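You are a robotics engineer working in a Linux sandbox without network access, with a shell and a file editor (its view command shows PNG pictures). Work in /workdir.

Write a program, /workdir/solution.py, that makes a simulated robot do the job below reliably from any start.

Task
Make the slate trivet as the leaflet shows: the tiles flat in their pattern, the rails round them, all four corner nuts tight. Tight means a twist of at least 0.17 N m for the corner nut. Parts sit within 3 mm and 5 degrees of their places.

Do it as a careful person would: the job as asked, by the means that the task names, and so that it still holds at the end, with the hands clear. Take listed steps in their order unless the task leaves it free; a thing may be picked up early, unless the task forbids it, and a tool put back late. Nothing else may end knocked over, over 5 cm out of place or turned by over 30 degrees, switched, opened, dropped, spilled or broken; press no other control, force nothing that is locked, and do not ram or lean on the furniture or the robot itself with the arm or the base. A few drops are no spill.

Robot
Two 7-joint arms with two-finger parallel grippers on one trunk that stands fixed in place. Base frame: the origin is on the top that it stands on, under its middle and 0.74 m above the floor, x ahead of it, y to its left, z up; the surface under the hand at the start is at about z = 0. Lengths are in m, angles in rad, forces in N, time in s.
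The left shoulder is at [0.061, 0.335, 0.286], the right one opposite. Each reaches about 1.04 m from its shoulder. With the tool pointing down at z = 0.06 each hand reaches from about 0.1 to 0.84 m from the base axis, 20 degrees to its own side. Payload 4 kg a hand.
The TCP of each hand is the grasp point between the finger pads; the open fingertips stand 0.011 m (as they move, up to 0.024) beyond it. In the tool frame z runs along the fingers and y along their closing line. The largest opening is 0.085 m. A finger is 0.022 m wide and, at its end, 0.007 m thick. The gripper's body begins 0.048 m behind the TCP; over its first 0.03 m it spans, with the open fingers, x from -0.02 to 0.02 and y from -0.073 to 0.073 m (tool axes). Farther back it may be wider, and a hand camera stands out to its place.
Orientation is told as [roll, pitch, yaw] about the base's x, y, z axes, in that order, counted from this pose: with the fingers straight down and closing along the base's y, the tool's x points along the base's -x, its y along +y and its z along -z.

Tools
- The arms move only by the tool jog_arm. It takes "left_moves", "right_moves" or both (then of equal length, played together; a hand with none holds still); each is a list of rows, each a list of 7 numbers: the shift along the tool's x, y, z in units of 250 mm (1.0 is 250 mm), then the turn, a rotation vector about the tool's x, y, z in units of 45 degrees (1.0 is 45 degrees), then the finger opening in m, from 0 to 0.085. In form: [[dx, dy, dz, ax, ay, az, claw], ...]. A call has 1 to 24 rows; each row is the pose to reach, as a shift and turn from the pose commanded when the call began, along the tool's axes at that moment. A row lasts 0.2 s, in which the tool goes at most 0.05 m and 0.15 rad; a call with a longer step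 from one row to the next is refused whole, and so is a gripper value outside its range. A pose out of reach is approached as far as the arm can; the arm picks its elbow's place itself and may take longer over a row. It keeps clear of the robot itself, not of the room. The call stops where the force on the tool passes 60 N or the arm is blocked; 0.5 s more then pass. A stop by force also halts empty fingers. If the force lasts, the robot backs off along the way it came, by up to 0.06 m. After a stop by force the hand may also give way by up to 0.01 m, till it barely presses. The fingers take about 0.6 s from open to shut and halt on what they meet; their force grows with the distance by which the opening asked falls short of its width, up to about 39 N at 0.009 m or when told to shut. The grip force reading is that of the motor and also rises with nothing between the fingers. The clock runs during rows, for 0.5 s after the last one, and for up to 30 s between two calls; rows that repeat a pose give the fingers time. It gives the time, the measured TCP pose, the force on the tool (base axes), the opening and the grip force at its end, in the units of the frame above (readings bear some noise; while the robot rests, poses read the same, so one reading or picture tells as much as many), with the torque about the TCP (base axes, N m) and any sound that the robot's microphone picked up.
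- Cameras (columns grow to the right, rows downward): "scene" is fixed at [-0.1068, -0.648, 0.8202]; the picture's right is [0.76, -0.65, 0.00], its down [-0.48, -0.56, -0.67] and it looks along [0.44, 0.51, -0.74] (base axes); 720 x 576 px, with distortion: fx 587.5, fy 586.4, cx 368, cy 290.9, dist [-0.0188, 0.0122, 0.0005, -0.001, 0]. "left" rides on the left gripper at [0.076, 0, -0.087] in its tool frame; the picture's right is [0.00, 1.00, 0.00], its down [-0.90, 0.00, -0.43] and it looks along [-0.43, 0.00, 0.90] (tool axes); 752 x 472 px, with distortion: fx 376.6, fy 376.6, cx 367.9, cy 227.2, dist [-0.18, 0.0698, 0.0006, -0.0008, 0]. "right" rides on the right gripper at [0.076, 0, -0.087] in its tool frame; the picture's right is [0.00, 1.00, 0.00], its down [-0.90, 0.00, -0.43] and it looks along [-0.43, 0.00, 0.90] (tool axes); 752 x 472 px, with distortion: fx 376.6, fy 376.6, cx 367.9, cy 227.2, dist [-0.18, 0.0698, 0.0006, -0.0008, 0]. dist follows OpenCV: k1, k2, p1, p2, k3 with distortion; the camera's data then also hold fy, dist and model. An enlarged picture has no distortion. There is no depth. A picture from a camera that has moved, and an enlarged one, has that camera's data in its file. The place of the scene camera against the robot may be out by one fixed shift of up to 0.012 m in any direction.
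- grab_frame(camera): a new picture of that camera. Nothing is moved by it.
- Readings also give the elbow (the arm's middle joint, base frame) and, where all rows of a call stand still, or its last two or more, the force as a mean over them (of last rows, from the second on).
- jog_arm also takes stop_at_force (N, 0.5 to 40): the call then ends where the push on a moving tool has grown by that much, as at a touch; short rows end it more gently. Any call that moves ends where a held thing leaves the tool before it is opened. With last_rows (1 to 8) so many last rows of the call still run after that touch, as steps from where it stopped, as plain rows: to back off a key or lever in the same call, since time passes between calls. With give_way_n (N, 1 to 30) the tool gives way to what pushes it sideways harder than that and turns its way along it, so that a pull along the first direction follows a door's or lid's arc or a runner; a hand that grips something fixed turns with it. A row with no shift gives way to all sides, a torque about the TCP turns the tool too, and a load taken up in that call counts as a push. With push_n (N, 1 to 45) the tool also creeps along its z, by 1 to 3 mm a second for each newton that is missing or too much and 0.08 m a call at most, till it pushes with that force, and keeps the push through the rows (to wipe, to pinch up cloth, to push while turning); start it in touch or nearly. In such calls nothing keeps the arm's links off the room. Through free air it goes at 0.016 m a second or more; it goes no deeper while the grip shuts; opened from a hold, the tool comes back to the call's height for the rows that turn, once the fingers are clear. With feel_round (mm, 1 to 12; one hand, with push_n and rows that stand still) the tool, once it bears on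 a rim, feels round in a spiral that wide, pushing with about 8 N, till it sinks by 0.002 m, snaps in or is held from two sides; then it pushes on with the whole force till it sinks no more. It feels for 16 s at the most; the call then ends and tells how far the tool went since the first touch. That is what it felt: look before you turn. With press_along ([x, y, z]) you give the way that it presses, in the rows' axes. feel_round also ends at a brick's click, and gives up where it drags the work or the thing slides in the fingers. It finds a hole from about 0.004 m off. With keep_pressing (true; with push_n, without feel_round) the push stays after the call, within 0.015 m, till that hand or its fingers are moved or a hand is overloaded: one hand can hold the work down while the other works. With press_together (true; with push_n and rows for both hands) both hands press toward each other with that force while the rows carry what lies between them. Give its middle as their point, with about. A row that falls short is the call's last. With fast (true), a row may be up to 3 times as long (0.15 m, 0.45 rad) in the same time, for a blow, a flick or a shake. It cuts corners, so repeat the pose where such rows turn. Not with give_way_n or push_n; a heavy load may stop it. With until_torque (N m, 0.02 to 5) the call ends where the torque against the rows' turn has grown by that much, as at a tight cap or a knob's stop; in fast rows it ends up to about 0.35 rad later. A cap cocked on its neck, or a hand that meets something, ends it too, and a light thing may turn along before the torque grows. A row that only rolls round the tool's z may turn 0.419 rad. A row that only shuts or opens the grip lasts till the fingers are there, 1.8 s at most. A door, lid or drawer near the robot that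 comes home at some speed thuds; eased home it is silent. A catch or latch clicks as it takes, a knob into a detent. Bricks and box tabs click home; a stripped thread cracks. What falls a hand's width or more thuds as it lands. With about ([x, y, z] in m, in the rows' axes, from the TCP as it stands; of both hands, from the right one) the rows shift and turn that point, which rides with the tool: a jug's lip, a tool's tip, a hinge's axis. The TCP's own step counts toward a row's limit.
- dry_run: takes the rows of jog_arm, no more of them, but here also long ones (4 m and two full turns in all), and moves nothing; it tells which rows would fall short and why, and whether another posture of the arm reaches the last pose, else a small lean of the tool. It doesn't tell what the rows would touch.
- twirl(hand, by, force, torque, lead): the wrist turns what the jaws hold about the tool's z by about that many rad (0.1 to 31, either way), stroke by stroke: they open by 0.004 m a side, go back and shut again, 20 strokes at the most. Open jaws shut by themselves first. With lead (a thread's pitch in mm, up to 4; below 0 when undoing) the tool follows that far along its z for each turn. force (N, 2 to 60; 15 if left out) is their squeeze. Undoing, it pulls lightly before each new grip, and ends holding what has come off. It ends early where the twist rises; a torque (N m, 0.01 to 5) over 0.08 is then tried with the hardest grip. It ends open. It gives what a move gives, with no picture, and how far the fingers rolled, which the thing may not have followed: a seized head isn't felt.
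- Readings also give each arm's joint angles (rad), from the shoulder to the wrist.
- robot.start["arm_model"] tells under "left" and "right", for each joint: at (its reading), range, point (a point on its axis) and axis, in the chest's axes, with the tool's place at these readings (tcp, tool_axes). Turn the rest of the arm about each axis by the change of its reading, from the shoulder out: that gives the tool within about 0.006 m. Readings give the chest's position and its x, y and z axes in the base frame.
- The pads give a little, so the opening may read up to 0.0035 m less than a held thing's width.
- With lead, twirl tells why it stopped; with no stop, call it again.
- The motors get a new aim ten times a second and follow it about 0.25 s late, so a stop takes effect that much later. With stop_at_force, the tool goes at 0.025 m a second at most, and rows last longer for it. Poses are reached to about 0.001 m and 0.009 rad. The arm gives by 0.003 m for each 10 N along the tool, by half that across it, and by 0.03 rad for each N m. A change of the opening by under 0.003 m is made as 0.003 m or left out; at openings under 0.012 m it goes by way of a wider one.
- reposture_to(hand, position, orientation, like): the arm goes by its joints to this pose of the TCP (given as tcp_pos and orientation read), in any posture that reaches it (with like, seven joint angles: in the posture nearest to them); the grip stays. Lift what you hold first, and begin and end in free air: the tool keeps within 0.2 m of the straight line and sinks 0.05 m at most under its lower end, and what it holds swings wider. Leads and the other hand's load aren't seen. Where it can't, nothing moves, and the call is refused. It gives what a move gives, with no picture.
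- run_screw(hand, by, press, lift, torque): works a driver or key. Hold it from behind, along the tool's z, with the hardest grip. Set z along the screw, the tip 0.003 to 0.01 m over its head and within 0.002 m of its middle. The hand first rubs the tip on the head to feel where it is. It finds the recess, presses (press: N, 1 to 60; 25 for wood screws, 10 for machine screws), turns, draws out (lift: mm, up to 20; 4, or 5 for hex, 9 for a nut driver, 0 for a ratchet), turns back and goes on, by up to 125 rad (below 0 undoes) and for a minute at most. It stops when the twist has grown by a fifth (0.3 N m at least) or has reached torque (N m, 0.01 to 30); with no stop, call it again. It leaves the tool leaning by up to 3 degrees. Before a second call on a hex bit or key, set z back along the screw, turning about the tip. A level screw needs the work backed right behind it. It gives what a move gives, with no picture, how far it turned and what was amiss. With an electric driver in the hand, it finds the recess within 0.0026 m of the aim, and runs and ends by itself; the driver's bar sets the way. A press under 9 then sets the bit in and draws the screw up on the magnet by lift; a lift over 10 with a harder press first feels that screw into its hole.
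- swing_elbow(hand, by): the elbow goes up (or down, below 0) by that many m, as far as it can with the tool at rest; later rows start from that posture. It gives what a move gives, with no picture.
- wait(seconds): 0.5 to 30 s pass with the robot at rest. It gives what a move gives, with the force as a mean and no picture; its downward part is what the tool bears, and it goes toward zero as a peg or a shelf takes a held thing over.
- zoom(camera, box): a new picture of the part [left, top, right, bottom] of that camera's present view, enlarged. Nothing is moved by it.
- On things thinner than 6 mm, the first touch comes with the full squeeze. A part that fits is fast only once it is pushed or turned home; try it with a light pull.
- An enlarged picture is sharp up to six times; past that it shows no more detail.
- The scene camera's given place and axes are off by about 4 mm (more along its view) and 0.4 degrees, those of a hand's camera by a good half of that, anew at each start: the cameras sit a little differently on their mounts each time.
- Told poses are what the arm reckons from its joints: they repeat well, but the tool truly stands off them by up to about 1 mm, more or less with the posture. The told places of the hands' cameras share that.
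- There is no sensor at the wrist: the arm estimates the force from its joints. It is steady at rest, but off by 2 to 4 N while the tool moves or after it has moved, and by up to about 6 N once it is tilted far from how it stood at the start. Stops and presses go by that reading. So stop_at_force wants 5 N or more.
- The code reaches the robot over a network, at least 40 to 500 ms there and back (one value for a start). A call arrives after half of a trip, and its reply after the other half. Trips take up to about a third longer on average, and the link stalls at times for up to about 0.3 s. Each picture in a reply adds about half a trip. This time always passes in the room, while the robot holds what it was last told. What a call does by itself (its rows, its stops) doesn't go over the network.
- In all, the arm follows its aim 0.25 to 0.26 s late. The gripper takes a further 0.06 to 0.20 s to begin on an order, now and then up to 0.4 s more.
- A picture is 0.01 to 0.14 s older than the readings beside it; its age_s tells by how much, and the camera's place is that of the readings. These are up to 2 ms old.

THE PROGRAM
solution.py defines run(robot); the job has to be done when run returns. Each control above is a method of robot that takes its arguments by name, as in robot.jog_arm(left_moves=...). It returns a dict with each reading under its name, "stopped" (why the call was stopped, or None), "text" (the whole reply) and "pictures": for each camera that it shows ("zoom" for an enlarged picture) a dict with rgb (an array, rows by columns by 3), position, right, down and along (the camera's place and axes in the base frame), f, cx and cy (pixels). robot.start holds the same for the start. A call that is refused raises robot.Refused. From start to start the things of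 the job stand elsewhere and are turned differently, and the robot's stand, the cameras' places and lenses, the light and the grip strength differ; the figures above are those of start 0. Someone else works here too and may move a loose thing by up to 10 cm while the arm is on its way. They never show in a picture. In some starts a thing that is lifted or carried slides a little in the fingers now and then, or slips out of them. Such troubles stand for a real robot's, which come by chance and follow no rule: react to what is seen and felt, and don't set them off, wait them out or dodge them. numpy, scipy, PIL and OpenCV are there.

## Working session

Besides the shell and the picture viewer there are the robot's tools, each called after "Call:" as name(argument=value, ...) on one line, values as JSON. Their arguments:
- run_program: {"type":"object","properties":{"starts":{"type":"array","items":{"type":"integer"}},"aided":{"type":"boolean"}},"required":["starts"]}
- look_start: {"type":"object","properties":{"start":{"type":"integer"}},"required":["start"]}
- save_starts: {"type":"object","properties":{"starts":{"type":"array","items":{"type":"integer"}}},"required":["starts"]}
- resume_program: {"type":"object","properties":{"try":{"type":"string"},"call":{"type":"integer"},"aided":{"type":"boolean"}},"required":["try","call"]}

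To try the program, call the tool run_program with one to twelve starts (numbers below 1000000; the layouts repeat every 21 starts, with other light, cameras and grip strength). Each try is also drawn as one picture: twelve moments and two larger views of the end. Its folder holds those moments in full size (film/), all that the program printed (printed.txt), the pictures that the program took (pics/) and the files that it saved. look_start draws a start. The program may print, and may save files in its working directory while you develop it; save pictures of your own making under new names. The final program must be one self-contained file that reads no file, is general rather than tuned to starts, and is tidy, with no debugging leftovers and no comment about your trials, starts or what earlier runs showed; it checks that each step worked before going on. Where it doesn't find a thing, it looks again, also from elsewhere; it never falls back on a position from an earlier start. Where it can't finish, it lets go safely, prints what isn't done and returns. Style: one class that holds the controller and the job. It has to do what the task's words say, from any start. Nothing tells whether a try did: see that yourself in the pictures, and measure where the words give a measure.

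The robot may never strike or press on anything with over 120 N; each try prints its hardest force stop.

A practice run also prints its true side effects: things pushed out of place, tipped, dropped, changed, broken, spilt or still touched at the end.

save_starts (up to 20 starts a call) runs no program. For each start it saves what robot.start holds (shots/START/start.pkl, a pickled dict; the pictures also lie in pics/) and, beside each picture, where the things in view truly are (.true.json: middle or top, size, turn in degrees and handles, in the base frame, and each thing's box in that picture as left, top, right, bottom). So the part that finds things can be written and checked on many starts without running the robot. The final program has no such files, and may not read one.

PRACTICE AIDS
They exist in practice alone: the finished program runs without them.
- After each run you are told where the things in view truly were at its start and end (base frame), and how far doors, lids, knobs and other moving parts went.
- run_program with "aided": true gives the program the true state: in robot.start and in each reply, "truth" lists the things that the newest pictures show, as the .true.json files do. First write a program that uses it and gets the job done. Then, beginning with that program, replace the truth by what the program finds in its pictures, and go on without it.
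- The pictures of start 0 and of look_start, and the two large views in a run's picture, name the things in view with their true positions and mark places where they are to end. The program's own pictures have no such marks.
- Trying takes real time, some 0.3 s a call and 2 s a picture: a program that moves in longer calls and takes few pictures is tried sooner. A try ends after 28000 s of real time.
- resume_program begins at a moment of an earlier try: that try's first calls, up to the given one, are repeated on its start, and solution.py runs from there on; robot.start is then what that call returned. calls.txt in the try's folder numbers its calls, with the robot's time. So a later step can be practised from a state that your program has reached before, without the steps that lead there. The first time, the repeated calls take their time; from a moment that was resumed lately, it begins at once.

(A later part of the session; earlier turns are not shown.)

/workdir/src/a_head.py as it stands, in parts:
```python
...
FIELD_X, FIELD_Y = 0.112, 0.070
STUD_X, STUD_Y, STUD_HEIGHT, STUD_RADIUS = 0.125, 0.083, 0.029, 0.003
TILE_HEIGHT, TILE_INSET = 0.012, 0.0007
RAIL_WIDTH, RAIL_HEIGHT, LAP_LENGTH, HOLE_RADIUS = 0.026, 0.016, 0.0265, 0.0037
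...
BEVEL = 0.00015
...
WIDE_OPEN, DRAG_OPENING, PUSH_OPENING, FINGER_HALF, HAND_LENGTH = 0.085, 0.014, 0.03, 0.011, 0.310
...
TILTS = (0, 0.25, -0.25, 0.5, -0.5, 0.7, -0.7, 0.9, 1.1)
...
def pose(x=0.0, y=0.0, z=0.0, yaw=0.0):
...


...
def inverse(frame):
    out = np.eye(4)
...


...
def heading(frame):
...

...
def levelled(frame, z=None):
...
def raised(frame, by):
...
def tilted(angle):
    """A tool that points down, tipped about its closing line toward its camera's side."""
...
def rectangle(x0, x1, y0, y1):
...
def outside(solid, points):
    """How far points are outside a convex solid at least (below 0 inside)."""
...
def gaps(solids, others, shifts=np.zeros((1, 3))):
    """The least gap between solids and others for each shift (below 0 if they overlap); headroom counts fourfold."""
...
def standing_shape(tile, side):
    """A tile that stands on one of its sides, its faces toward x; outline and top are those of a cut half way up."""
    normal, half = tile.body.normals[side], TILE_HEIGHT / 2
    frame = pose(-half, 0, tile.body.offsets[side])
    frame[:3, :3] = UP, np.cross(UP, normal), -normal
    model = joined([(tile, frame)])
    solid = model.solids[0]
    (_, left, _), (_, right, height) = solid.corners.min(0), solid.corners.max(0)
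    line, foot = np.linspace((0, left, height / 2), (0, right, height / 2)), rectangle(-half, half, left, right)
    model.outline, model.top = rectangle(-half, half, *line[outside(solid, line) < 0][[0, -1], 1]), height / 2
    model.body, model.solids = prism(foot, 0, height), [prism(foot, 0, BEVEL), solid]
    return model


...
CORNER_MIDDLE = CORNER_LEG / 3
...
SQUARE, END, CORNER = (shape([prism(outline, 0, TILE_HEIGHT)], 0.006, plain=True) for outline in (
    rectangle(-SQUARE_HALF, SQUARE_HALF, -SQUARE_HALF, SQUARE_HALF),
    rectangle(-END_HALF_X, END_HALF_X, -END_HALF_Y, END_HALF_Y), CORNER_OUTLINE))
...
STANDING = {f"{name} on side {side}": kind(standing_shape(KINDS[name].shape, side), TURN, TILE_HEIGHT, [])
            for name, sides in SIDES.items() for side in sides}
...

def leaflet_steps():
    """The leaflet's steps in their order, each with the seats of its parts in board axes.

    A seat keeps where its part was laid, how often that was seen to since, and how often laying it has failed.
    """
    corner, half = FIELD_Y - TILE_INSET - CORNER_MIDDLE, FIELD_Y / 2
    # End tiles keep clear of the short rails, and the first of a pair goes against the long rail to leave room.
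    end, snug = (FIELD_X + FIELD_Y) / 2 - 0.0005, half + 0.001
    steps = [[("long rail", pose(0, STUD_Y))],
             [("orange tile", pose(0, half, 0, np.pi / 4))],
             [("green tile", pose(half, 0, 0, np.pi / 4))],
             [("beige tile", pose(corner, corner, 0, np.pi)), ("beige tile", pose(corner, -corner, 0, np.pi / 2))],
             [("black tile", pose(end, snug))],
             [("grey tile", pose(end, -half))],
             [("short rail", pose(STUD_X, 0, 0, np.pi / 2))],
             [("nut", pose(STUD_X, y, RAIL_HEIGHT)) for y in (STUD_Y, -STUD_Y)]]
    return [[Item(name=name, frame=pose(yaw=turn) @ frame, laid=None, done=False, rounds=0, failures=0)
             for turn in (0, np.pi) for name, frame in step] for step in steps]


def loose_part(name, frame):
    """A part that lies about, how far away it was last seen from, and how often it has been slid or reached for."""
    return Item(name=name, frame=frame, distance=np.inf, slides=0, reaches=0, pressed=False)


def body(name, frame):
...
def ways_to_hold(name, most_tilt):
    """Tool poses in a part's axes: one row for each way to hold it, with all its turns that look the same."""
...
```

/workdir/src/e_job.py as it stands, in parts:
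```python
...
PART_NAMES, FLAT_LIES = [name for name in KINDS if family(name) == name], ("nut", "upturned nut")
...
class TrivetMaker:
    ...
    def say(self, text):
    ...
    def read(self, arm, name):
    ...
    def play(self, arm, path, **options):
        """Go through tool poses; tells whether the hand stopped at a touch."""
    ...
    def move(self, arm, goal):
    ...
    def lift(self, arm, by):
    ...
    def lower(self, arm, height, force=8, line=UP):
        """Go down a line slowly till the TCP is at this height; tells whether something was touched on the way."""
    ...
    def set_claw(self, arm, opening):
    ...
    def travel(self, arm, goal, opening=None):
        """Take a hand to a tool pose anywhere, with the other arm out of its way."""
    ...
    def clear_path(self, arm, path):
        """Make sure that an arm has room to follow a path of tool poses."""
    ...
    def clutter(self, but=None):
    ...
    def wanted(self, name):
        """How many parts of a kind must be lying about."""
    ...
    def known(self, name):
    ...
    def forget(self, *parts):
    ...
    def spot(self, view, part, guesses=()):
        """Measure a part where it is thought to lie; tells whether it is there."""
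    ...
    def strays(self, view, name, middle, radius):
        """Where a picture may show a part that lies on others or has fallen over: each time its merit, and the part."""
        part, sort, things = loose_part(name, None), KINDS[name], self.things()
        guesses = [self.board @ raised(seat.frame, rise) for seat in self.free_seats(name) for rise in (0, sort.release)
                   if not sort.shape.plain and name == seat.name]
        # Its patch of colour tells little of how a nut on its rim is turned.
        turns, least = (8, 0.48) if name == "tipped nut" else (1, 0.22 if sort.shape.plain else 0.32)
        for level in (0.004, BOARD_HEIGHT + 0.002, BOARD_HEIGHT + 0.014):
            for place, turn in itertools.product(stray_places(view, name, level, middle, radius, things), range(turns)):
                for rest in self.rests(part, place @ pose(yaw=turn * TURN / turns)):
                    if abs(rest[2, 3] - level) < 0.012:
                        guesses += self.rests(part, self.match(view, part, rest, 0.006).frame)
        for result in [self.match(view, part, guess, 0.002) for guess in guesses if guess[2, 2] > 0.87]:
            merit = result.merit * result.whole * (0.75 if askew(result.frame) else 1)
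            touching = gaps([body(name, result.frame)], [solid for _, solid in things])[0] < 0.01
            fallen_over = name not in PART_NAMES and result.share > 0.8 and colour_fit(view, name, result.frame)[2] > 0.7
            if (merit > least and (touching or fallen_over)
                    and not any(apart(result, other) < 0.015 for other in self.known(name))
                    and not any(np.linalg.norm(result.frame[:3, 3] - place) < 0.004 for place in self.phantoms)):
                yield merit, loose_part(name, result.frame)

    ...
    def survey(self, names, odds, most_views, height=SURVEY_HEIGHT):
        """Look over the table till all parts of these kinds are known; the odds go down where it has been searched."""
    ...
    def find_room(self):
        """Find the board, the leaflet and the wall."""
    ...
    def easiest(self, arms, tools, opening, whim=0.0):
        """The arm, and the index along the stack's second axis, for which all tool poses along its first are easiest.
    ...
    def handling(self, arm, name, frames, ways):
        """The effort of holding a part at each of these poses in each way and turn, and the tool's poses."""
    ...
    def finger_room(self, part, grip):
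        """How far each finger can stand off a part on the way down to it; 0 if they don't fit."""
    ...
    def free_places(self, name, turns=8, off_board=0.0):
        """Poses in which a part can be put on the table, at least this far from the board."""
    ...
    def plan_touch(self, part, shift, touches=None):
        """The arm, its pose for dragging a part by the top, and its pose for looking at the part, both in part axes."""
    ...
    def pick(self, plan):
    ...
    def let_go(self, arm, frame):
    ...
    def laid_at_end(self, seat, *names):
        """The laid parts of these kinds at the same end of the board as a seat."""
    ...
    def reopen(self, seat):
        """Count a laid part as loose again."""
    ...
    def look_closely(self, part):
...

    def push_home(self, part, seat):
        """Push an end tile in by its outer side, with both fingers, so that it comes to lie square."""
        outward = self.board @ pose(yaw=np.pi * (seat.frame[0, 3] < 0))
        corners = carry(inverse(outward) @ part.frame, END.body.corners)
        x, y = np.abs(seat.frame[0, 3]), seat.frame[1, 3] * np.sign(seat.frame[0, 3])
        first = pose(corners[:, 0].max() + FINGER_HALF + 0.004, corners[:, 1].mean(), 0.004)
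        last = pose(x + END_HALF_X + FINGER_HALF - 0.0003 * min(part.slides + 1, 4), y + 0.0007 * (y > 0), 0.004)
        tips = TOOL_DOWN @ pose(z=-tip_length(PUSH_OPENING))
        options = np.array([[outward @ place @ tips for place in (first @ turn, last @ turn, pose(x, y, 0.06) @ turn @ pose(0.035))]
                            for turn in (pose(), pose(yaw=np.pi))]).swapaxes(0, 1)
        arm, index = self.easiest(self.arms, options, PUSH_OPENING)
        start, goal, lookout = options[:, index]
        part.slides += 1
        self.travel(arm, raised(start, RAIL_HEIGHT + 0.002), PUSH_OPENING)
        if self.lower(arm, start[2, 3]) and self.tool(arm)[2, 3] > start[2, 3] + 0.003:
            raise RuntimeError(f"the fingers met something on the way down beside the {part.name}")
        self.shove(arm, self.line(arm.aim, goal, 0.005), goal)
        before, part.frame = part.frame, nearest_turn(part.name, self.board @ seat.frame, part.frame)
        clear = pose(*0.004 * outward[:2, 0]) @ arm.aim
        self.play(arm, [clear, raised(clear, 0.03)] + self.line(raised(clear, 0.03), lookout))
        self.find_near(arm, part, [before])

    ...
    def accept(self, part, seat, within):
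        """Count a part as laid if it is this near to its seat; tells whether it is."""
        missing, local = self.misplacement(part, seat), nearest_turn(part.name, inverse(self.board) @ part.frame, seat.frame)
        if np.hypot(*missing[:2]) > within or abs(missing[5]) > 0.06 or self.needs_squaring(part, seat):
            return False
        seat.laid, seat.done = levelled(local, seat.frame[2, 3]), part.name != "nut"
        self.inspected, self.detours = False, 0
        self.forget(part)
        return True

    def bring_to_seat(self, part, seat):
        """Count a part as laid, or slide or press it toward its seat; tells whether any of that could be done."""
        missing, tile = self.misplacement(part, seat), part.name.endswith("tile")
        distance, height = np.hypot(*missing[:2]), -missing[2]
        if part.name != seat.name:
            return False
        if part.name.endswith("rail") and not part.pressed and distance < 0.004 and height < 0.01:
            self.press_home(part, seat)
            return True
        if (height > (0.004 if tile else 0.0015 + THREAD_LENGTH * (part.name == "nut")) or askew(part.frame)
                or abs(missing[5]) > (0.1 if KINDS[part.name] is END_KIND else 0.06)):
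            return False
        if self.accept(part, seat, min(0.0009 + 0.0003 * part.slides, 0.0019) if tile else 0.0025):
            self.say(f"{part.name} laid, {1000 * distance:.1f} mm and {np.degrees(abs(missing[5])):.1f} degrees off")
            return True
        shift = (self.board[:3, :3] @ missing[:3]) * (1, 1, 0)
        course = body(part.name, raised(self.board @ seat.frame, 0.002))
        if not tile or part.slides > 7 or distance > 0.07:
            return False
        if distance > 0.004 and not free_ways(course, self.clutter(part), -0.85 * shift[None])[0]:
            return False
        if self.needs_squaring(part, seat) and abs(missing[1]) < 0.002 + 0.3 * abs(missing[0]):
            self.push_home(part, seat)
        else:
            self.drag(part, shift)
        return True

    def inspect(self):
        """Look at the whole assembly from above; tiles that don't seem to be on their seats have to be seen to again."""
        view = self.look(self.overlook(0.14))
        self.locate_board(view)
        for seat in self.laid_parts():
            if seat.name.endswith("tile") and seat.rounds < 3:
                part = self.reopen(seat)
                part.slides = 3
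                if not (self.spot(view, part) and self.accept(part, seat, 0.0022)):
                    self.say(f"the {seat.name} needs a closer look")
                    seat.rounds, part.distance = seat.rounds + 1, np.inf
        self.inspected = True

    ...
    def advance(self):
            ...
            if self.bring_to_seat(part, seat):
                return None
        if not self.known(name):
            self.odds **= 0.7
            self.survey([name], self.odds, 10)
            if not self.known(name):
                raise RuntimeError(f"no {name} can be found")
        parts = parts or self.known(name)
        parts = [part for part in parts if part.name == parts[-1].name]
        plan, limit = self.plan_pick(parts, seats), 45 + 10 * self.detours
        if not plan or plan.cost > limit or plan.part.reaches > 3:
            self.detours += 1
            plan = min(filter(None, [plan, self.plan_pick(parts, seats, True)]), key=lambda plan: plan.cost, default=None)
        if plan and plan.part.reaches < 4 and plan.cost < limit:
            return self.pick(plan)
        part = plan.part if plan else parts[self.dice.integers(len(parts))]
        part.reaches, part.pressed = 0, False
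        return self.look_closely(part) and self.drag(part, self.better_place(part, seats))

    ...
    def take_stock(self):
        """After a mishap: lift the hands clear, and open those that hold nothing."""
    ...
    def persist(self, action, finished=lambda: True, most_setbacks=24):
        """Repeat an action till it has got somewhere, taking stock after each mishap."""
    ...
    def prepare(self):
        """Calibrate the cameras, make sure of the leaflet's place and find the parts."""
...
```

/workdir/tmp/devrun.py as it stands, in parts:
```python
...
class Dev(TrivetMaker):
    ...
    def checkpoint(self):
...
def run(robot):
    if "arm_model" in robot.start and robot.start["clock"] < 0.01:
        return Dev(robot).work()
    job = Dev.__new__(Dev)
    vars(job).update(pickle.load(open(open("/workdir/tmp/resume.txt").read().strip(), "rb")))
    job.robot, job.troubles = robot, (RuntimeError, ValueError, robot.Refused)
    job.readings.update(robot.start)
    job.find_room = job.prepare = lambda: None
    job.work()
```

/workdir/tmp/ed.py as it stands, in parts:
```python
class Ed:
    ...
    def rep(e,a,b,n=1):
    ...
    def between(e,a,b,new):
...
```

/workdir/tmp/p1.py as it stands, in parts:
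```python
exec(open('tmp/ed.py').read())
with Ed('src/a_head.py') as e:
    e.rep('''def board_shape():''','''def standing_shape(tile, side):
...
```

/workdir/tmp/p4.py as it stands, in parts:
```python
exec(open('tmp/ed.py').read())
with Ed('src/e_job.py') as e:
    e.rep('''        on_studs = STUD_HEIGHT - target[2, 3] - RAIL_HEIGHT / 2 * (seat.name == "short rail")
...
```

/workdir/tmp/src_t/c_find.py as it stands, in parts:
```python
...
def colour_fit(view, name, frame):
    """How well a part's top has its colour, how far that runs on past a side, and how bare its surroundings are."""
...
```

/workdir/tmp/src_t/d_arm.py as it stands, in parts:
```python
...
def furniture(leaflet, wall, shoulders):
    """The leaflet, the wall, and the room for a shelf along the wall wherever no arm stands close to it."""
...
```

View /workdir/tmp/a.png

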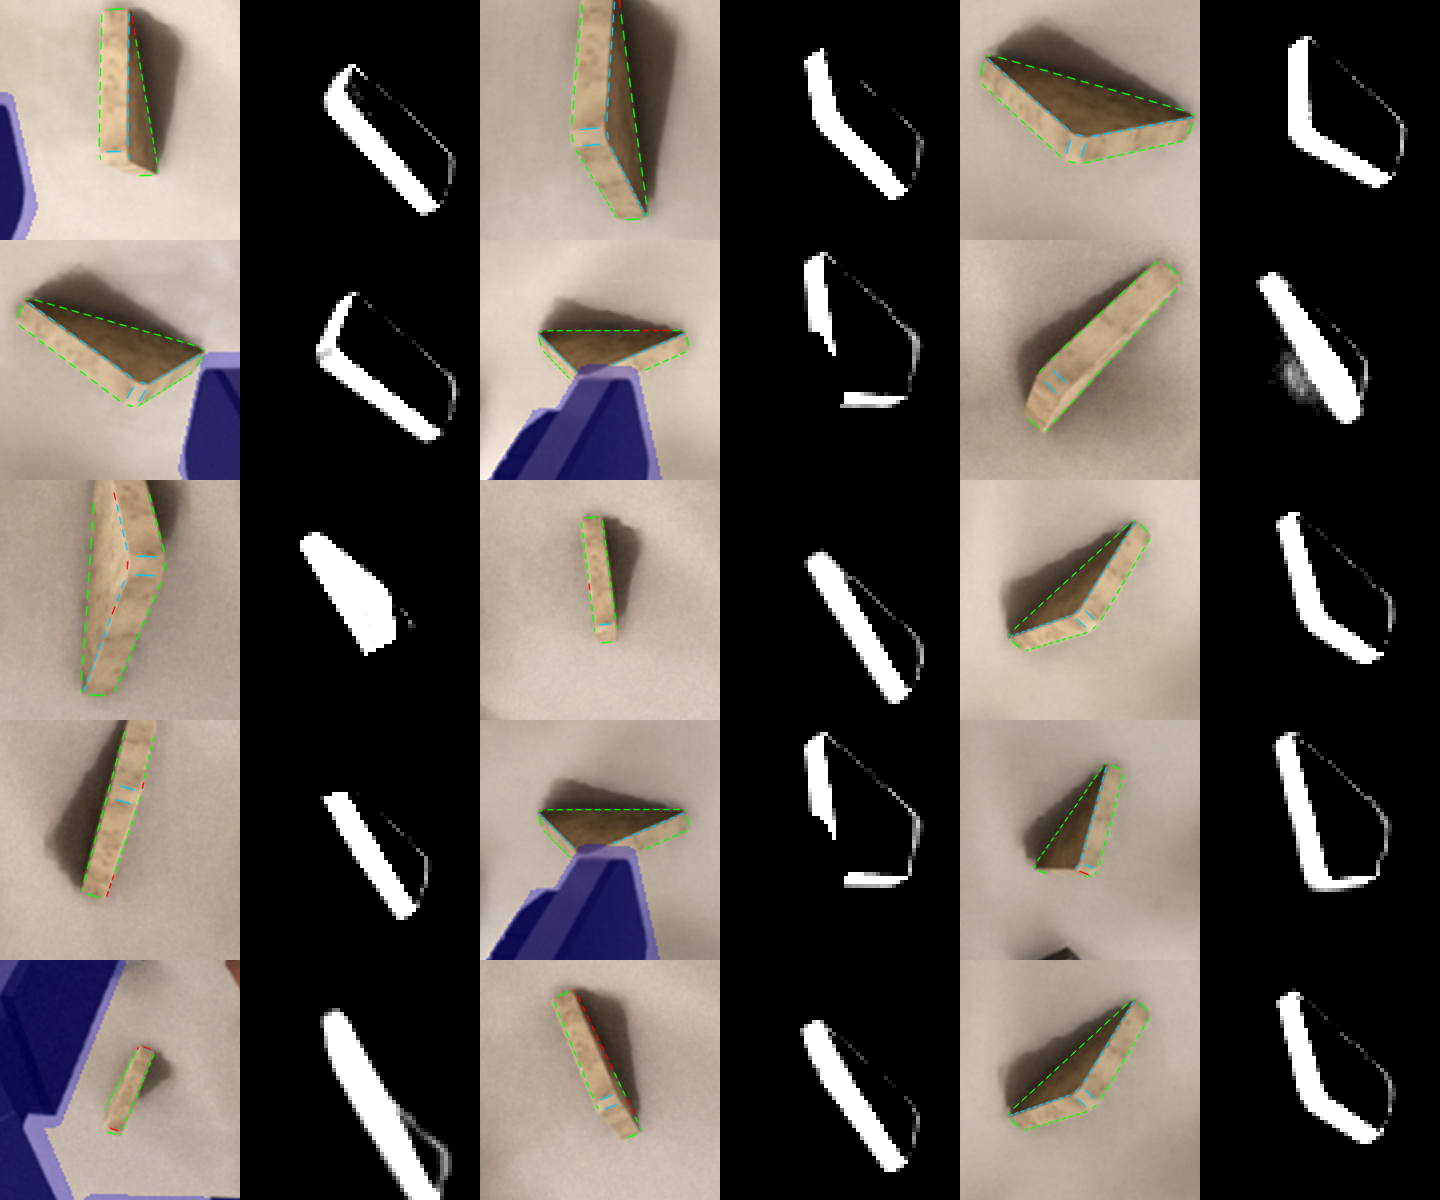

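```bash
cd /workdir && cat > tmp/p2.py <<'P'
exec(open('tmp/ed.py').read())
with Ed('src/a_head.py') as e:
    e.rep('''its faces toward x; outline and top are those of a cut half way up."""''','''its faces toward x; a pointed one has its outline and top below the point."""''')
    e.rep('''    line, foot = np.linspace((0, left, height / 2), (0, right, height / 2)), rectangle(-half, half, left, right)
    model.outline, model.top = rectangle(-half, half, *line[outside(solid, line) < 0][[0, -1], 1]), height / 2
''','''    model.top = 0.6 * height if tile is CORNER else height
    line, foot = np.linspace((0, left, model.top), (0, right, model.top)), rectangle(-half, half, left, right)
    model.outline = rectangle(-half, half, *line[outside(solid, line) < BEVEL][[0, -1], 1])
''')
    e.rep('''STUD_X, STUD_Y, STUD_HEIGHT, STUD_RADIUS = 0.125, 0.083, 0.029, 0.003''','''STUD_X, STUD_Y, STUD_HEIGHT, STUD_RADIUS, STUD_PLAY = 0.125, 0.083, 0.029, 0.003, 0.0007''')
    e.between('''def leaflet_steps():''','''def loose_part(''','''def leaflet_steps():
    """The leaflet's steps in their order, each with the seats of its parts in board axes."""
    corner, half, end = FIELD_Y - TILE_INSET - CORNER_MIDDLE, FIELD_Y / 2, (FIELD_X + FIELD_Y) / 2
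    steps = [[("long rail", pose(0, STUD_Y))],
             [("orange tile", pose(0, half, 0, np.pi / 4))],
             [("green tile", pose(half, 0, 0, np.pi / 4))],
             [("beige tile", pose(corner, corner, 0, np.pi)), ("beige tile", pose(corner, -corner, 0, np.pi / 2))],
             [("black tile", pose(end, half))],
             [("grey tile", pose(end, -half))],
             [("short rail", pose(STUD_X, 0, 0, np.pi / 2))],
             [("nut", pose(STUD_X, y, RAIL_HEIGHT)) for y in (STUD_Y, -STUD_Y)]]
    return [[empty_seat(name, pose(yaw=turn) @ place) for turn in (0, np.pi) for name, place in step] for step in steps]


def empty_seat(name, place):
    """A part's place and the pose that is aimed at; how it was laid, and how often that was redone or has failed.

    End tiles are first laid clear of the short rails, and the first of a pair against the long rail to leave room.
    """
    aside = {"black tile": pose(-0.0005, 0.001), "grey tile": pose(-0.0005)}.get(name, pose())
    return Item(name=name, place=place, frame=place @ aside, laid=None, done=False, rounds=0, failures=0)


''')
with Ed('src/e_job.py') as e:
    e.rep('''            fallen_over = name not in PART_NAMES and result.share > 0.8 and colour_fit(view, name, result.frame)[2] > 0.7
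''','''            fallen_over = (name not in PART_NAMES and result.share > 0.8
                           and colour_fit(view, name, result.frame)[2] > (0.6 if name in STANDING else 0.7))
''')
    e.rep('''    def push_home(self, part, seat):''','''    def topple(self, part):
        """Push a tile that stands on its side over with the fingertips, by choice toward where it has room."""
        shifts = np.outer((0.05, -0.05), part.frame[:3, 0])
        room = gaps([body(part.name, raised(part.frame, 0.002))], self.clutter(part) + self.furniture[:2], 0.8 * shifts)
        way = np.argmax(room.clip(-0.01, 0.01) + self.dice.normal(size=2) * 0.002 * self.setbacks)
        arm, touch, _ = self.plan_touch(part, shifts[way], [((-0.036, 0.036)[way], 0)])
        self.travel(arm, raised(part.frame @ touch, 0.03), DRAG_OPENING)
        if self.lower(arm, (part.frame @ touch)[2, 3] - 0.008):
            self.lift(arm, 0.004)
        path = self.line(arm.aim, pose(*shifts[way]) @ arm.aim, 0.005)
        self.clear_path(arm, path)
        self.forget(part)
        self.lost = part
        self.play(arm, path, stop_at_force=8)
        self.lift(arm, 0.04)

    def push_home(self, part, seat):''')
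    e.rep('''        seat.laid, seat.done = levelled(local, seat.frame[2, 3]), part.name != "nut"
''','''        seat.laid, seat.done = levelled(local, seat.frame[2, 3]), part.name != "nut"
        if not part.name.endswith("tile"):
            seat.laid[:2, 3] = seat.frame[:2, 3] - missing[:2].clip(-STUD_PLAY, STUD_PLAY)
''')
    e.rep('''        if self.accept(part, seat, min(0.0009 + 0.0003 * part.slides, 0.0019) if tile else 0.0025):
''','''        # A rail that has been felt to lie flat on the board so near its seat is on both its studs.
        if self.accept(part, seat, min(0.0009 + 0.0003 * part.slides, 0.0019) if tile else 0.004 if part.pressed else 0.0025):
''')
    e.rep('''                part = self.reopen(seat)
                part.slides = 3
                if not (self.spot(view, part) and self.accept(part, seat, 0.0022)):
''','''                part = self.reopen(seat)
                part.slides, seat.frame = (2, seat.place) if self.laid_at_end(seat, "short rail") else (3, seat.frame)
                if not (self.spot(view, part) and self.accept(part, seat, 0.002)):
''')
    e.rep('''        parts = [part for part in parts if part.name == parts[-1].name]
''','''        parts = [part for part in parts if part.name == parts[-1].name]
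        if parts[0].name in STANDING:
            return self.look_closely(parts[0]) and self.topple(parts[0])
''')
P
python tmp/p2.py; cat tmp/ed.py; sed -n '/^def leaflet_steps/,/^def body/p' src/a_head.py; cat tmp/devflip.py
```

```text
class Ed:
    def __init__(e,f): e.f='/workdir/'+f;e.s=open(e.f).read()
    def __enter__(e): return e
    def __exit__(e,t,*a):
        if t is None: open(e.f,'w').write(e.s)
    def rep(e,a,b,n=1):
        assert e.s.count(a)>=1 and (n==0 or e.s.count(a)==n),(a,e.s.count(a))
        e.s=e.s.replace(a,b)
    def between(e,a,b,new):
        i=e.s.index(a);j=e.s.index(b,i);e.s=e.s[:i]+new+e.s[j:]
def leaflet_steps():
    """The leaflet's steps in their order, each with the seats of its parts in board axes."""
    corner, half, end = FIELD_Y - TILE_INSET - CORNER_MIDDLE, FIELD_Y / 2, (FIELD_X + FIELD_Y) / 2
    steps = [[("long rail", pose(0, STUD_Y))],
             [("orange tile", pose(0, half, 0, np.pi / 4))],
             [("green tile", pose(half, 0, 0, np.pi / 4))],
             [("beige tile", pose(corner, corner, 0, np.pi)), ("beige tile", pose(corner, -corner, 0, np.pi / 2))],
             [("black tile", pose(end, half))],
             [("grey tile", pose(end, -half))],
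             [("short rail", pose(STUD_X, 0, 0, np.pi / 2))],
             [("nut", pose(STUD_X, y, RAIL_HEIGHT)) for y in (STUD_Y, -STUD_Y)]]
    return [[empty_seat(name, pose(yaw=turn) @ place) for turn in (0, np.pi) for name, place in step] for step in steps]


def empty_seat(name, place):
    """A part's place and the pose that is aimed at; how it was laid, and how often that was redone or has failed.

    End tiles are first laid clear of the short rails, and the first of a pair against the long rail to leave room.
    """
    aside = {"black tile": pose(-0.0005, 0.001), "grey tile": pose(-0.0005)}.get(name, pose())
    return Item(name=name, place=place, frame=place @ aside, laid=None, done=False, rounds=0, failures=0)


def loose_part(name, frame):
    """A part that lies about, how far away it was last seen from, and how often it has been slid or reached for."""
    return Item(name=name, frame=frame, distance=np.inf, slides=0, reaches=0, pressed=False)


def body(name, frame):
exec(open('/workdir/tmp/devrun.py').read().split("def run(robot)")[0])


class Flip(Dev):
    def nut_pick(self):
        seats = self.steps[-1]
        parts = [self.known("nut")[-1]]
        plan = self.plan_pick(parts, seats) or self.plan_pick(parts, seats, True)
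        self.pick(plan)
        return plan.arm

    def spoil(self, arm, quarters):
        load, sites = arm.load, self.free_places(arm.load.name, 40)
        load.grip = pose(yaw=-heading(load.grip @ TOOL_DOWN)) @ load.grip
        sites = sites[outside(placed(BOARD.body, self.board), sites[:, :3, 3]) > 0.11]
        sites = sites[[min(outside(s, f[:3, 3]) for s in self.clutter()) > 0.055 for f in sites]]
        leaning = [load.grip] + [pose(z=0.025) @ tilted(TURNING_TILT - turn) for turn in np.linspace(0, np.pi / 2, 4)]
        self.take_to_table(arm, sites[self.easiest([arm], sites @ np.array(leaning)[:, None], NUT_WIDTH + 0.01)[1]])
        for b, a in [(0.009, 0.0127), (0.0127, 0.005)][:quarters]:
            part = self.let_go(arm, levelled(self.tool(arm) @ inverse(arm.load.grip), 0))
            self.snap(arm)
            x, z = 0.0015 + FINGER_HALF * np.array([np.cos(TURNING_TILT), np.sin(TURNING_TILT)]) - (a, b)
            tool = pose(x, 0, z) @ tilted(TURNING_TILT) @ pose(z=-tip_length(NUT_WIDTH))
            before, after = pose(z=b) @ tool, pose(z=a) @ QUARTER_TURN @ tool
            self.lift(arm, 0.006)
            self.grasp(arm, part, before, 0.004, 0.006)
            self.snap(arm)
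            arm.load.grip = after @ inverse(before) @ arm.load.grip
            self.lift(arm, 0.03)
            self.set_down(arm, part.frame)
            self.snap(arm)
        part = self.let_go(arm, levelled(self.tool(arm) @ inverse(arm.load.grip), 0))
        self.lift(arm, LOOK_HEIGHT)
        self.snap(arm)
        if self.round != 1:
            self.forget(part)
            self.lost = part
        self.say(f"spoiled {quarters} at {part.frame[:3, 3]} yaw {heading(part.frame)}")

    def advance(self):
        if not any(arm.load for arm in self.arms) and not self.lost and all(p.name == "nut" for p in self.known("nut")) and self.fixed:
            self.fixed = False
            self.round += 1
            self.checkpoint()
            arm = self.nut_pick()
            if not arm.load:
                self.fixed = True
                return
            return self.spoil(arm, 1 + self.round % 2)
        self.say(f"known {[(p.name, p.frame[:3, 3].round(4), round(float(heading(p.frame)), 2)) for p in self.known('nut') if p.name != 'nut']}")
        return super().advance()

    def turn_upright(self, arm, site):
        super().turn_upright(arm, site)
        self.say("turned upright")
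        self.fixed = True
        self.count_fixed += 1

    def check_load(self, arm, view):
        super().check_load(arm, view)
        self.say(f"in hand: {arm.load.name}")
        if arm.load.name == "nut":
            raise RuntimeError("NOT SEEN AS UPTURNED")

    def plan_pick(self, parts, seats, table=False):
        return super().plan_pick([self.known("nut")[-1]], seats, table)

    def work(self):
        self.find_room()
        self.prepare()
        self.round, self.fixed, self.count_fixed = 0, True, 0
        for seat in self.seats:
            seat.done = seat.name != "nut"
        try:
            self.persist(self.advance, lambda: self.count_fixed >= 4, 6)
        except RuntimeError as e:
            self.say(e)
        self.take_stock()


def run(robot):
    Flip(robot).work()
```

```bash
cd /workdir && cat > tmp/p3.py <<'P'
exec(open('tmp/ed.py').read())
with Ed('src/e_job.py') as e:
    e.rep('''                part = self.reopen(seat)
                part.slides, seat.frame = (2, seat.place) if self.laid_at_end(seat, "short rail") else (3, seat.frame)
''','''                if self.laid_at_end(seat, "short rail"):
                    seat.frame = seat.place
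                part = self.reopen(seat)
                part.slides = 3
''')
with Ed('tmp/devrun.py') as e:
    e.rep('''    job.readings.update(robot.start)
''','''    job.readings.update(robot.start)
    for seat, new in zip(job.seats, sum(leaflet_steps(), [])):
        seat.place = new.place
''')
P
python tmp/p3.py; cat tmp/devrails.py; cat > tmp/devstand.py <<'P'
exec(open('/workdir/tmp/devrun.py').read().split("def run(robot)")[0])


class Stand(Dev):
    def stand_up(self, name):
        ways = ways_to_hold(name, 1.1)
        ways = ways[[k for k in range(len(ways)) if TILTS[k % len(TILTS)] == 0.9]].reshape(-1, 4, 4)
        options = []
        for arm in self.arms:
            for part in self.known(name):
                costs = self.handling(arm, name, [part.frame], ways[None])[0].ravel()
                options += [(c, arm, part, g) for c, g in zip(costs, ways) if np.isfinite(c) and self.finger_room(part, g)]
        _, arm, part, grip = min(options, key=lambda o: o[0])
        self.pick(Item(arm=arm, part=part, grip=grip, relay=False))
        if not arm.load:
            return
        sites = self.free_places(name, 30, 0.06)
        tools = np.array([sites @ pose(z=z) @ tilted(0.9 - np.pi / 2) for z in (0.04, 0.12)])
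        goal = tools[0, self.easiest([arm], tools, 0.07)[1]]
        goal = raised(goal, -body(name, goal @ inverse(arm.load.grip)).corners[:, 2].min())
        self.travel(arm, raised(goal, 0.07))
        self.move(arm, raised(goal, 0.015))
        self.lower(arm, goal[2, 3] - 0.006, 6)
        part = self.let_go(arm, levelled(goal @ inverse(arm.load.grip), 0))
        self.set_claw(arm, 0.085)
        self.lift(arm, 0.09)
        self.forget(part)
        self.lost = part
        self.say(f"STOOD {name} at {part.frame[:3, 3]}")
        self.todo.pop(0)
        self.busy = name

    def advance(self):
        if self.busy and not self.lost and sum(p.name == self.busy for p in self.known(self.busy)) >= self.wanted(self.busy):
            self.say(f"FLAT AGAIN {self.busy} {[p.frame[:2, 3].round(3) for p in self.known(self.busy)]}")
            self.busy = None
            self.rounds += 1
            return
        if not self.busy:
            self.checkpoint()
            return self.stand_up(self.todo[0])
        for seat in self.seats:
            seat.done = seat.name != self.busy
        self.say(f"known {[(p.name, p.frame[:3, 3].round(4), round(float(heading(p.frame)), 2)) for p in self.known(self.busy) if p.name != self.busy]}")
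        if not self.lost and len(self.known(self.busy)) < self.wanted(self.busy):
            self.checkpoint()
            return self.survey([self.busy], self.odds, 4)
        return super().advance()

    def work(self):
        self.find_room()
        self.prepare()
        self.todo, self.busy, self.rounds = ["black tile", "orange tile", "grey tile", "green tile", "beige tile"], None, 0
        for k in range(5):
            try:
                self.persist(self.advance, lambda: self.rounds > k, 5)
            except RuntimeError as e:
                self.say(e)
                self.busy, self.rounds = None, k + 1
        self.take_stock()


def run(robot):
    Stand(robot).work()
P
./build.sh tmp/devstand.py
```

```text
_advance = Dev.advance
def _limited(self):
    if all(seat.done for seat in self.seats if seat.name == "short rail"):
        raise SystemExit
    return _advance(self)
Dev.advance = _limited
2407 solution.py
```

Call:
run_program(starts=[1,12,14], aided=true)

```text
start 1: the program ran to its end; ended at 278 s after 132 calls; force stops 0; side effects: none; picture: runs/037_start1/film.png
truly, at the start (base frame, m): trivet board middle [0.445, -0.001, 0.025], turned -93.0 degrees; long rail middle [0.132, -0.043, 0.008], turned 107.0 degrees; short rail middle [0.458, 0.197, 0.008], turned 4.0 degrees; long rail middle [0.251, -0.008, 0.008], turned -103.0 degrees; short rail middle [0.44, -0.193, 0.008], turned 2.0 degrees; orange square tile middle [0.566, 0.316, 0.006], turned 34.0 degrees; orange square tile middle [0.574, -0.269, 0.006], turned 38.0 degrees; green square tile middle [0.208, -0.466, 0.006], turned 180.0 degrees; green square tile middle [0.68, 0.398, 0.006], turned -173.0 degrees; beige corner tile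 middle [0.391, 0.307, 0.006], turned -93.0 degrees; beige corner tile middle [0.408, -0.263, 0.006], turned -100.0 degrees; beige corner tile middle [0.528, -0.388, 0.006], turned 157.0 degrees; beige corner tile middle [0.271, 0.343, 0.006], turned -114.0 degrees; black end tile middle [0.171, -0.318, 0.006], turned -11.0 degrees; grey end tile middle [0.206, 0.229, 0.006], turned -155.0 degrees; grey end tile middle [0.459, 0.511, 0.006], turned -56.0 degrees
truly, at the end (base frame, m): trivet board middle [0.445, -0.001, 0.025], turned -93.0 degrees; long rail middle [0.132, -0.043, 0.008], turned 107.0 degrees; short rail middle [0.458, 0.197, 0.008], turned 4.0 degrees; long rail middle [0.251, -0.008, 0.008], turned -103.0 degrees; short rail middle [0.44, -0.193, 0.008], turned 2.0 degrees; orange square tile middle [0.327, 0.43, 0.006], turned 74.0 degrees; orange square tile middle [0.574, -0.269, 0.006], turned 38.0 degrees; green square tile middle [0.208, -0.466, 0.006], turned 180.0 degrees; green square tile middle [0.438, 0.434, 0.006], turned -145.0 degrees; beige corner tile middle [0.391, 0.307, 0.006], turned -93.0 degrees; beige corner tile middle [0.408, -0.263, 0.006], turned -100.0 degrees; beige corner tile middle [0.476, -0.312, 0.032], turned 25.0 degrees; beige corner tile middle [0.271, 0.343, 0.006], turned -114.0 degrees; black end tile middle [0.171, -0.318, 0.006], turned -11.0 degrees; grey end tile middle [0.583, 0.262, 0.006], turned 162.0 degrees; grey end tile middle [0.459, 0.511, 0.006], turned -56.0 degrees
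  100.0 s  [40] STOOD black tile at [ 0.28115151 -0.29105745  0.        ]
  100.0 s  [40] known []
  102.9 s  [42] known [('black tile on side 0', array([ 0.2829, -0.2853, -0.    ]), 1.3)]
  120.1 s  [49] known []
  122.1 s  [51] FLAT AGAIN black tile [array([ 0.172, -0.317]), array([ 0.294, -0.244])]
  144.5 s  [62] STOOD orange tile at [0.35100694 0.42418248 0.        ]
  144.5 s  [62] known []
  147.5 s  [64] known [('orange tile on side 0', array([0.3556, 0.4216, 0.    ]), 2.88)]
  161.7 s  [70] known []
  163.8 s  [72] FLAT AGAIN orange tile [array([ 0.573, -0.269]), array([0.326, 0.43 ])]
  190.2 s  [84] STOOD grey tile at [0.59380925 0.29740986 0.        ]
  190.2 s  [84] known []
  192.2 s  [86] known [('grey tile on side 0', array([ 0.596 ,  0.3029, -0.    ]), -1.88)]
  205.2 s  [92] known []
  207.1 s  [94] FLAT AGAIN grey tile [array([0.458, 0.511]), array([0.583, 0.262])]
  230.4 s  [106] STOOD green tile at [0.45173402 0.41481265 0.        ]
  230.4 s  [106] known []
  232.4 s  [108] known [('green tile on side 0', array([ 0.4546,  0.4098, -0.    ]), 2.19)]
  244.7 s  [114] known []
  246.4 s  [116] FLAT AGAIN green tile [array([ 0.208, -0.465]), array([0.437, 0.434])]
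  267.3 s  [127] STOOD beige tile at [ 0.47621261 -0.3072772   0.        ]
  267.3 s  [127] known []
  275.2 s  [131] FLAT AGAIN beige tile [array([ 0.401, -0.252]), array([0.382, 0.317]), array([0.267, 0.356]), array([ 0.504, -0.338])]

start 12: the program ran to its end; ended at 140 s after 63 calls; force stops 0; side effects: none; picture: runs/037_start12/film.png
truly, at the start (base frame, m): trivet board middle [0.402, -0.14, 0.025], turned -89.0 degrees; long rail middle [0.141, -0.13, 0.008], turned 92.0 degrees; short rail middle [0.35, 0.057, 0.008], turned 0.0 degrees; long rail middle [0.234, -0.173, 0.008], turned -89.0 degrees; short rail middle [0.402, -0.336, 0.008], turned 4.0 degrees; orange square tile middle [0.258, 0.119, 0.006], turned 153.0 degrees; orange square tile middle [0.146, -0.582, 0.006], turned 97.0 degrees; green square tile middle [0.283, -0.418, 0.006], turned -102.0 degrees; green square tile middle [0.225, 0.329, 0.006], turned 150.0 degrees; beige corner tile middle [0.569, 0.242, 0.006], turned -99.0 degrees; beige corner tile middle [0.325, -0.508, 0.006], turned -105.0 degrees; beige corner tile middle [0.457, -0.432, 0.006], turned -68.0 degrees; beige corner tile middle [0.393, 0.136, 0.006], turned -104.0 degrees; black end tile middle [0.46, -0.533, 0.006], turned 72.0 degrees; grey end tile middle [0.268, 0.206, 0.006], turned -65.0 degrees; grey end tile middle [0.517, 0.111, 0.006], turned -178.0 degrees
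truly, at the end (base frame, m): trivet board middle [0.402, -0.14, 0.025], turned -89.0 degrees; long rail middle [0.141, -0.13, 0.008], turned 92.0 degrees; short rail middle [0.35, 0.057, 0.008], turned 0.0 degrees; long rail middle [0.234, -0.173, 0.008], turned -89.0 degrees; short rail middle [0.402, -0.336, 0.008], turned 4.0 degrees; orange square tile middle [0.258, 0.119, 0.006], turned 153.0 degrees; orange square tile middle [0.146, -0.582, 0.006], turned 97.0 degrees; green square tile middle [0.283, -0.418, 0.006], turned -102.0 degrees; green square tile middle [0.225, 0.329, 0.006], turned 150.0 degrees; beige corner tile middle [0.569, 0.242, 0.006], turned -99.0 degrees; beige corner tile middle [0.325, -0.508, 0.006], turned -105.0 degrees; beige corner tile middle [0.457, -0.432, 0.006], turned -68.0 degrees; beige corner tile middle [0.393, 0.136, 0.006], turned -104.0 degrees; black end tile middle [0.46, -0.533, 0.006], turned 72.0 degrees; grey end tile middle [0.268, 0.206, 0.006], turned -65.0 degrees; grey end tile middle [0.517, 0.111, 0.006], turned -178.0 degrees
  107.3 s  [36] min() iterable argument is empty
  113.0 s  [38] min() iterable argument is empty
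  114.1 s  [39] min() iterable argument is empty
  115.2 s  [40] min() iterable argument is empty
  116.3 s  [41] min() iterable argument is empty
  117.3 s  [42] min() iterable argument is empty
  117.3 s  [42] too much has gone wrong with this step
  117.3 s  [42] min() iterable argument is empty
  118.5 s  [43] min() iterable argument is empty
  119.5 s  [44] min() iterable argument is empty
  120.6 s  [45] min() iterable argument is empty
  121.7 s  [46] min() iterable argument is empty
  122.8 s  [47] min() iterable argument is empty
  122.8 s  [47] too much has gone wrong with this step
  122.8 s  [47] min() iterable argument is empty
  123.9 s  [48] min() iterable argument is empty
  124.9 s  [49] min() iterable argument is empty
  126.0 s  [50] min() iterable argument is empty
  127.1 s  [51] min() iterable argument is empty
  128.2 s  [52] min() iterable argument is empty
  128.2 s  [52] too much has gone wrong with this step
  128.2 s  [52] min() iterable argument is empty
  129.3 s  [53] min() iterable argument is empty
  130.4 s  [54] min() iterable argument is empty
  131.5 s  [55] min() iterable argument is empty
  132.6 s  [56] min() iterable argument is empty
  133.7 s  [57] min() iterable argument is empty
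  133.7 s  [57] too much has gone wrong with this step
  133.7 s  [57] min() iterable argument is empty
  134.9 s  [58] min() iterable argument is empty
  135.9 s  [59] min() iterable argument is empty
  137.0 s  [60] min() iterable argument is empty
  138.1 s  [61] min() iterable argument is empty
  139.2 s  [62] min() iterable argument is empty
  139.2 s  [62] too much has gone wrong with this step

start 14: the program ran to its end; ended at 3862 s after 1279 calls; force stops 0; side effects: none; picture: runs/037_start14/film.png
truly, at the start (base frame, m): trivet board middle [0.43, 0.011, 0.025], turned -88.0 degrees; long rail middle [0.104, -0.018, 0.008], turned 101.0 degrees; short rail middle [0.422, 0.198, 0.008], turned 3.0 degrees; long rail middle [0.289, 0.003, 0.008], turned -92.0 degrees; short rail middle [0.351, -0.179, 0.008], turned -2.0 degrees; orange square tile middle [0.095, 0.214, 0.006], turned -19.0 degrees; orange square tile middle [0.338, -0.47, 0.006], turned 171.0 degrees; green square tile middle [0.333, -0.265, 0.006], turned -61.0 degrees; green square tile middle [0.456, 0.372, 0.006], turned -19.0 degrees; beige corner tile middle [0.389, 0.275, 0.006], turned -109.0 degrees; beige corner tile middle [0.327, -0.366, 0.006], turned 41.0 degrees; beige corner tile middle [0.434, -0.273, 0.006], turned 170.0 degrees; beige corner tile middle [0.328, 0.51, 0.006], turned 98.0 degrees; grey end tile middle [0.287, 0.353, 0.006], turned 43.0 degrees; grey end tile middle [0.603, 0.266, 0.006], turned 136.0 degrees; black end tile middle [0.509, -0.402, 0.006], turned 93.0 degrees
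truly, at the end (base frame, m): 
57)]
 3602.3 s  [1181] known [('beige tile on side 0', array([0.136 , 0.6794, 0.    ]), 1.57)]
 3604.8 s  [1183] known [('beige tile on side 0', array([0.136 , 0.6794, 0.    ]), 1.57)]
 3614.3 s  [1188] known [('beige tile on side 0', array([0.136 , 0.6794, 0.    ]), 1.57)]
 3626.6 s  [1200] known [('beige tile on side 0', array([0.136 , 0.6794, 0.    ]), 1.57)]
 3633.6 s  [1206] known [('beige tile on side 0', array([0.136 , 0.6794, 0.    ]), 1.57)]
 3633.6 s  [1206] beige tile laid, 1.0 mm and 0.0 degrees off
 3633.6 s  [1206] known [('beige tile on side 0', array([0.136 , 0.6794, 0.    ]), 1.57)]
 3635.9 s  [1208] the nut isn't on its stud
 3639.9 s  [1211] known [('beige tile on side 0', array([0.136 , 0.6794, 0.    ]), 1.57)]
 3639.9 s  [1211] known [('beige tile on side 0', array([0.136 , 0.6794, 0.    ]), 1.57)]
 3677.5 s  [1219] known [('beige tile on side 0', array([0.136 , 0.6794, 0.    ]), 1.57)]
 3683.7 s  [1221] the beige tile isn't where it was
 3685.6 s  [1222] known [('beige tile on side 0', array([0.136 , 0.6794, 0.    ]), 1.57)]
 3708.5 s  [1230] known [('beige tile on side 0', array([0.136 , 0.6794, 0.    ]), 1.57)]
 3717.0 s  [1232] known [('beige tile on side 0', array([0.136 , 0.6794, 0.    ]), 1.57), ('beige tile on side 0', array([ 0.2915, -0.8173,  0.    ]), 3.12)]
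 3729.9 s  [1234] the beige tile on side 0 isn't where it was
 3736.1 s  [1237] known [('beige tile on side 0', array([ 0.2915, -0.8173,  0.    ]), 3.12)]
 3739.7 s  [1239] known [('beige tile on side 0', array([ 0.2915, -0.8173,  0.    ]), 3.12), ('beige tile on side 2', array([0.3334, 0.7606, 0.    ]), 0.02)]
 3747.0 s  [1241] the beige tile on side 2 isn't where it was
 3748.8 s  [1242] known [('beige tile on side 0', array([ 0.2915, -0.8173,  0.    ]), 3.12)]
 3779.4 s  [1251] known [('beige tile on side 0', array([ 0.2915, -0.8173,  0.    ]), 3.12)]
 3824.5 s  [1259] known [('beige tile on side 0', array([ 0.2915, -0.8173,  0.    ]), 3.12)]
 3836.9 s  [1261] known [('beige tile on side 0', array([ 0.2915, -0.8173,  0.    ]), 3.12)]
 3844.9 s  [1268] known [('beige tile on side 0', array([ 0.2915, -0.8173,  0.    ]), 3.12)]
 3851.2 s  [1273] known [('beige tile on side 0', array([ 0.2915, -0.8173,  0.    ]), 3.12)]
 3851.2 s  [1273] beige tile laid, 0.6 mm and 0.1 degrees off
 3851.2 s  [1273] known [('beige tile on side 0', array([ 0.2915, -0.8173,  0.    ]), 3.12)]
 3857.8 s  [1276] the nut isn't on its stud
 3857.8 s  [1276] too much has gone wrong with this step
```

```bash
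cd /workdir && head -60 runs/037_start14/printed.txt | cut -c1-200; python tmp/crops.py 37_1 127 131 "(0,0,752,472)" 1.0
```

```text
  101.7 s  [41] STOOD black tile at [0.21709209 0.22883841 0.        ]
  101.7 s  [41] known []
  104.0 s  [43] known [('black tile on side 0', array([ 0.2181,  0.2232, -0.    ]), -1.51)]
  118.8 s  [49] known []
  120.7 s  [51] FLAT AGAIN black tile [array([ 0.508, -0.403]), array([0.22 , 0.181])]
  144.0 s  [63] STOOD orange tile at [ 0.15729029 -0.02533466  0.        ]
  144.0 s  [63] known []
  146.2 s  [65] known [('orange tile on side 0', array([ 0.1641, -0.026 , -0.    ]), -0.08)]
  158.4 s  [71] known []
  160.3 s  [73] FLAT AGAIN orange tile [array([0.095, 0.213]), array([ 0.194, -0.028])]
  184.0 s  [85] STOOD grey tile at [0.2571993  0.34472984 0.        ]
  184.0 s  [85] known []
  187.4 s  [87] known [('grey tile on side 0', array([0.2651, 0.3533, 0.012 ]), 1.31)]
  201.2 s  [93] known []
  202.9 s  [95] known [('grey tile on side 0', array([0.2697, 0.3484, 0.012 ]), 1.25)]
  216.4 s  [101] known []
  218.8 s  [103] known [('grey tile on side 0', array([0.2698, 0.3483, 0.012 ]), 1.25)]
  232.4 s  [109] known []
  234.1 s  [111] known [('grey tile on side 0', array([0.2694, 0.3483, 0.012 ]), 1.25)]
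  247.4 s  [117] known []
  249.0 s  [119] known [('grey tile on side 0', array([0.2698, 0.3483, 0.012 ]), 1.25)]
  264.2 s  [125] known []
  266.2 s  [127] known [('grey tile on side 0', array([0.2696, 0.3484, 0.012 ]), 1.25)]
  281.6 s  [133] known []
  283.3 s  [135] known [('grey tile on side 0', array([0.2696, 0.3483, 0.012 ]), 1.25)]
  297.2 s  [141] known []
  299.0 s  [143] known [('grey tile on side 0', array([0.2693, 0.3483, 0.012 ]), 1.25)]
  313.0 s  [149] known []
  314.7 s  [151] known [('grey tile on side 0', array([0.2699, 0.3482, 0.012 ]), 1.25)]
  328.8 s  [157] known []
  330.5 s  [159] known [('grey tile on side 0', array([0.2696, 0.3483, 0.012 ]), 1.25)]
  344.4 s  [165] known []
  346.1 s  [167] known [('grey tile on side 0', array([0.2694, 0.3483, 0.012 ]), 1.25)]
  359.6 s  [173] known []
  361.2 s  [175] known [('grey tile on side 0', array([0.2693, 0.3483, 0.012 ]), 1.25)]
  375.4 s  [181] known []
  377.1 s  [183] known [('grey tile on side 0', array([0.2694, 0.3483, 0.012 ]), 1.25)]
  391.0 s  [189] known []
  392.7 s  [191] known [('grey tile on side 0', array([0.2696, 0.3481, 0.012 ]), 1.25)]
  406.2 s  [197] known []
  407.9 s  [199] known [('grey tile on side 0', array([0.2695, 0.3482, 0.012 ]), 1.25)]
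  421.9 s  [205] known []
  423.5 s  [207] known [('grey tile on side 0', array([0.2696, 0.3482, 0.012 ]), 1.25)]
  437.1 s  [213] known []
  438.7 s  [215] known [('grey tile on side 0', array([0.2696, 0.3481, 0.012 ]), 1.25)]
  451.5 s  [221] known []
  453.2 s  [223] known [('grey tile on side 0', array([0.2696, 0.3482, 0.012 ]), 1.25)]
  466.0 s  [229] known []
  467.8 s  [231] known [('grey tile on side 0', array([0.2696, 0.3483, 0.012 ]), 1.25)]
  480.7 s  [237] known []
  482.5 s  [239] known [('grey tile on side 0', array([0.2696, 0.3484, 0.012 ]), 1.25)]
  495.4 s  [245] known []
  497.6 s  [247] known [('grey tile on side 0', array([0.2696, 0.3483, 0.012 ]), 1.25)]
  511.9 s  [253] known []
  514.3 s  [255] known [('grey tile on side 0', array([0.2698, 0.3482, 0.012 ]), 1.25)]
  528.4 s  [261] known []
  530.1 s  [263] known [('grey tile on side 0', array([0.2696, 0.3485, 0.012 ]), 1.25)]
  544.9 s  [269] known []
  547.7 s  [271] known [('grey tile on side 0', array([0.2645, 0.3525, 0.012 ]), 1.29)]
  561.9 s  [277] known []
```

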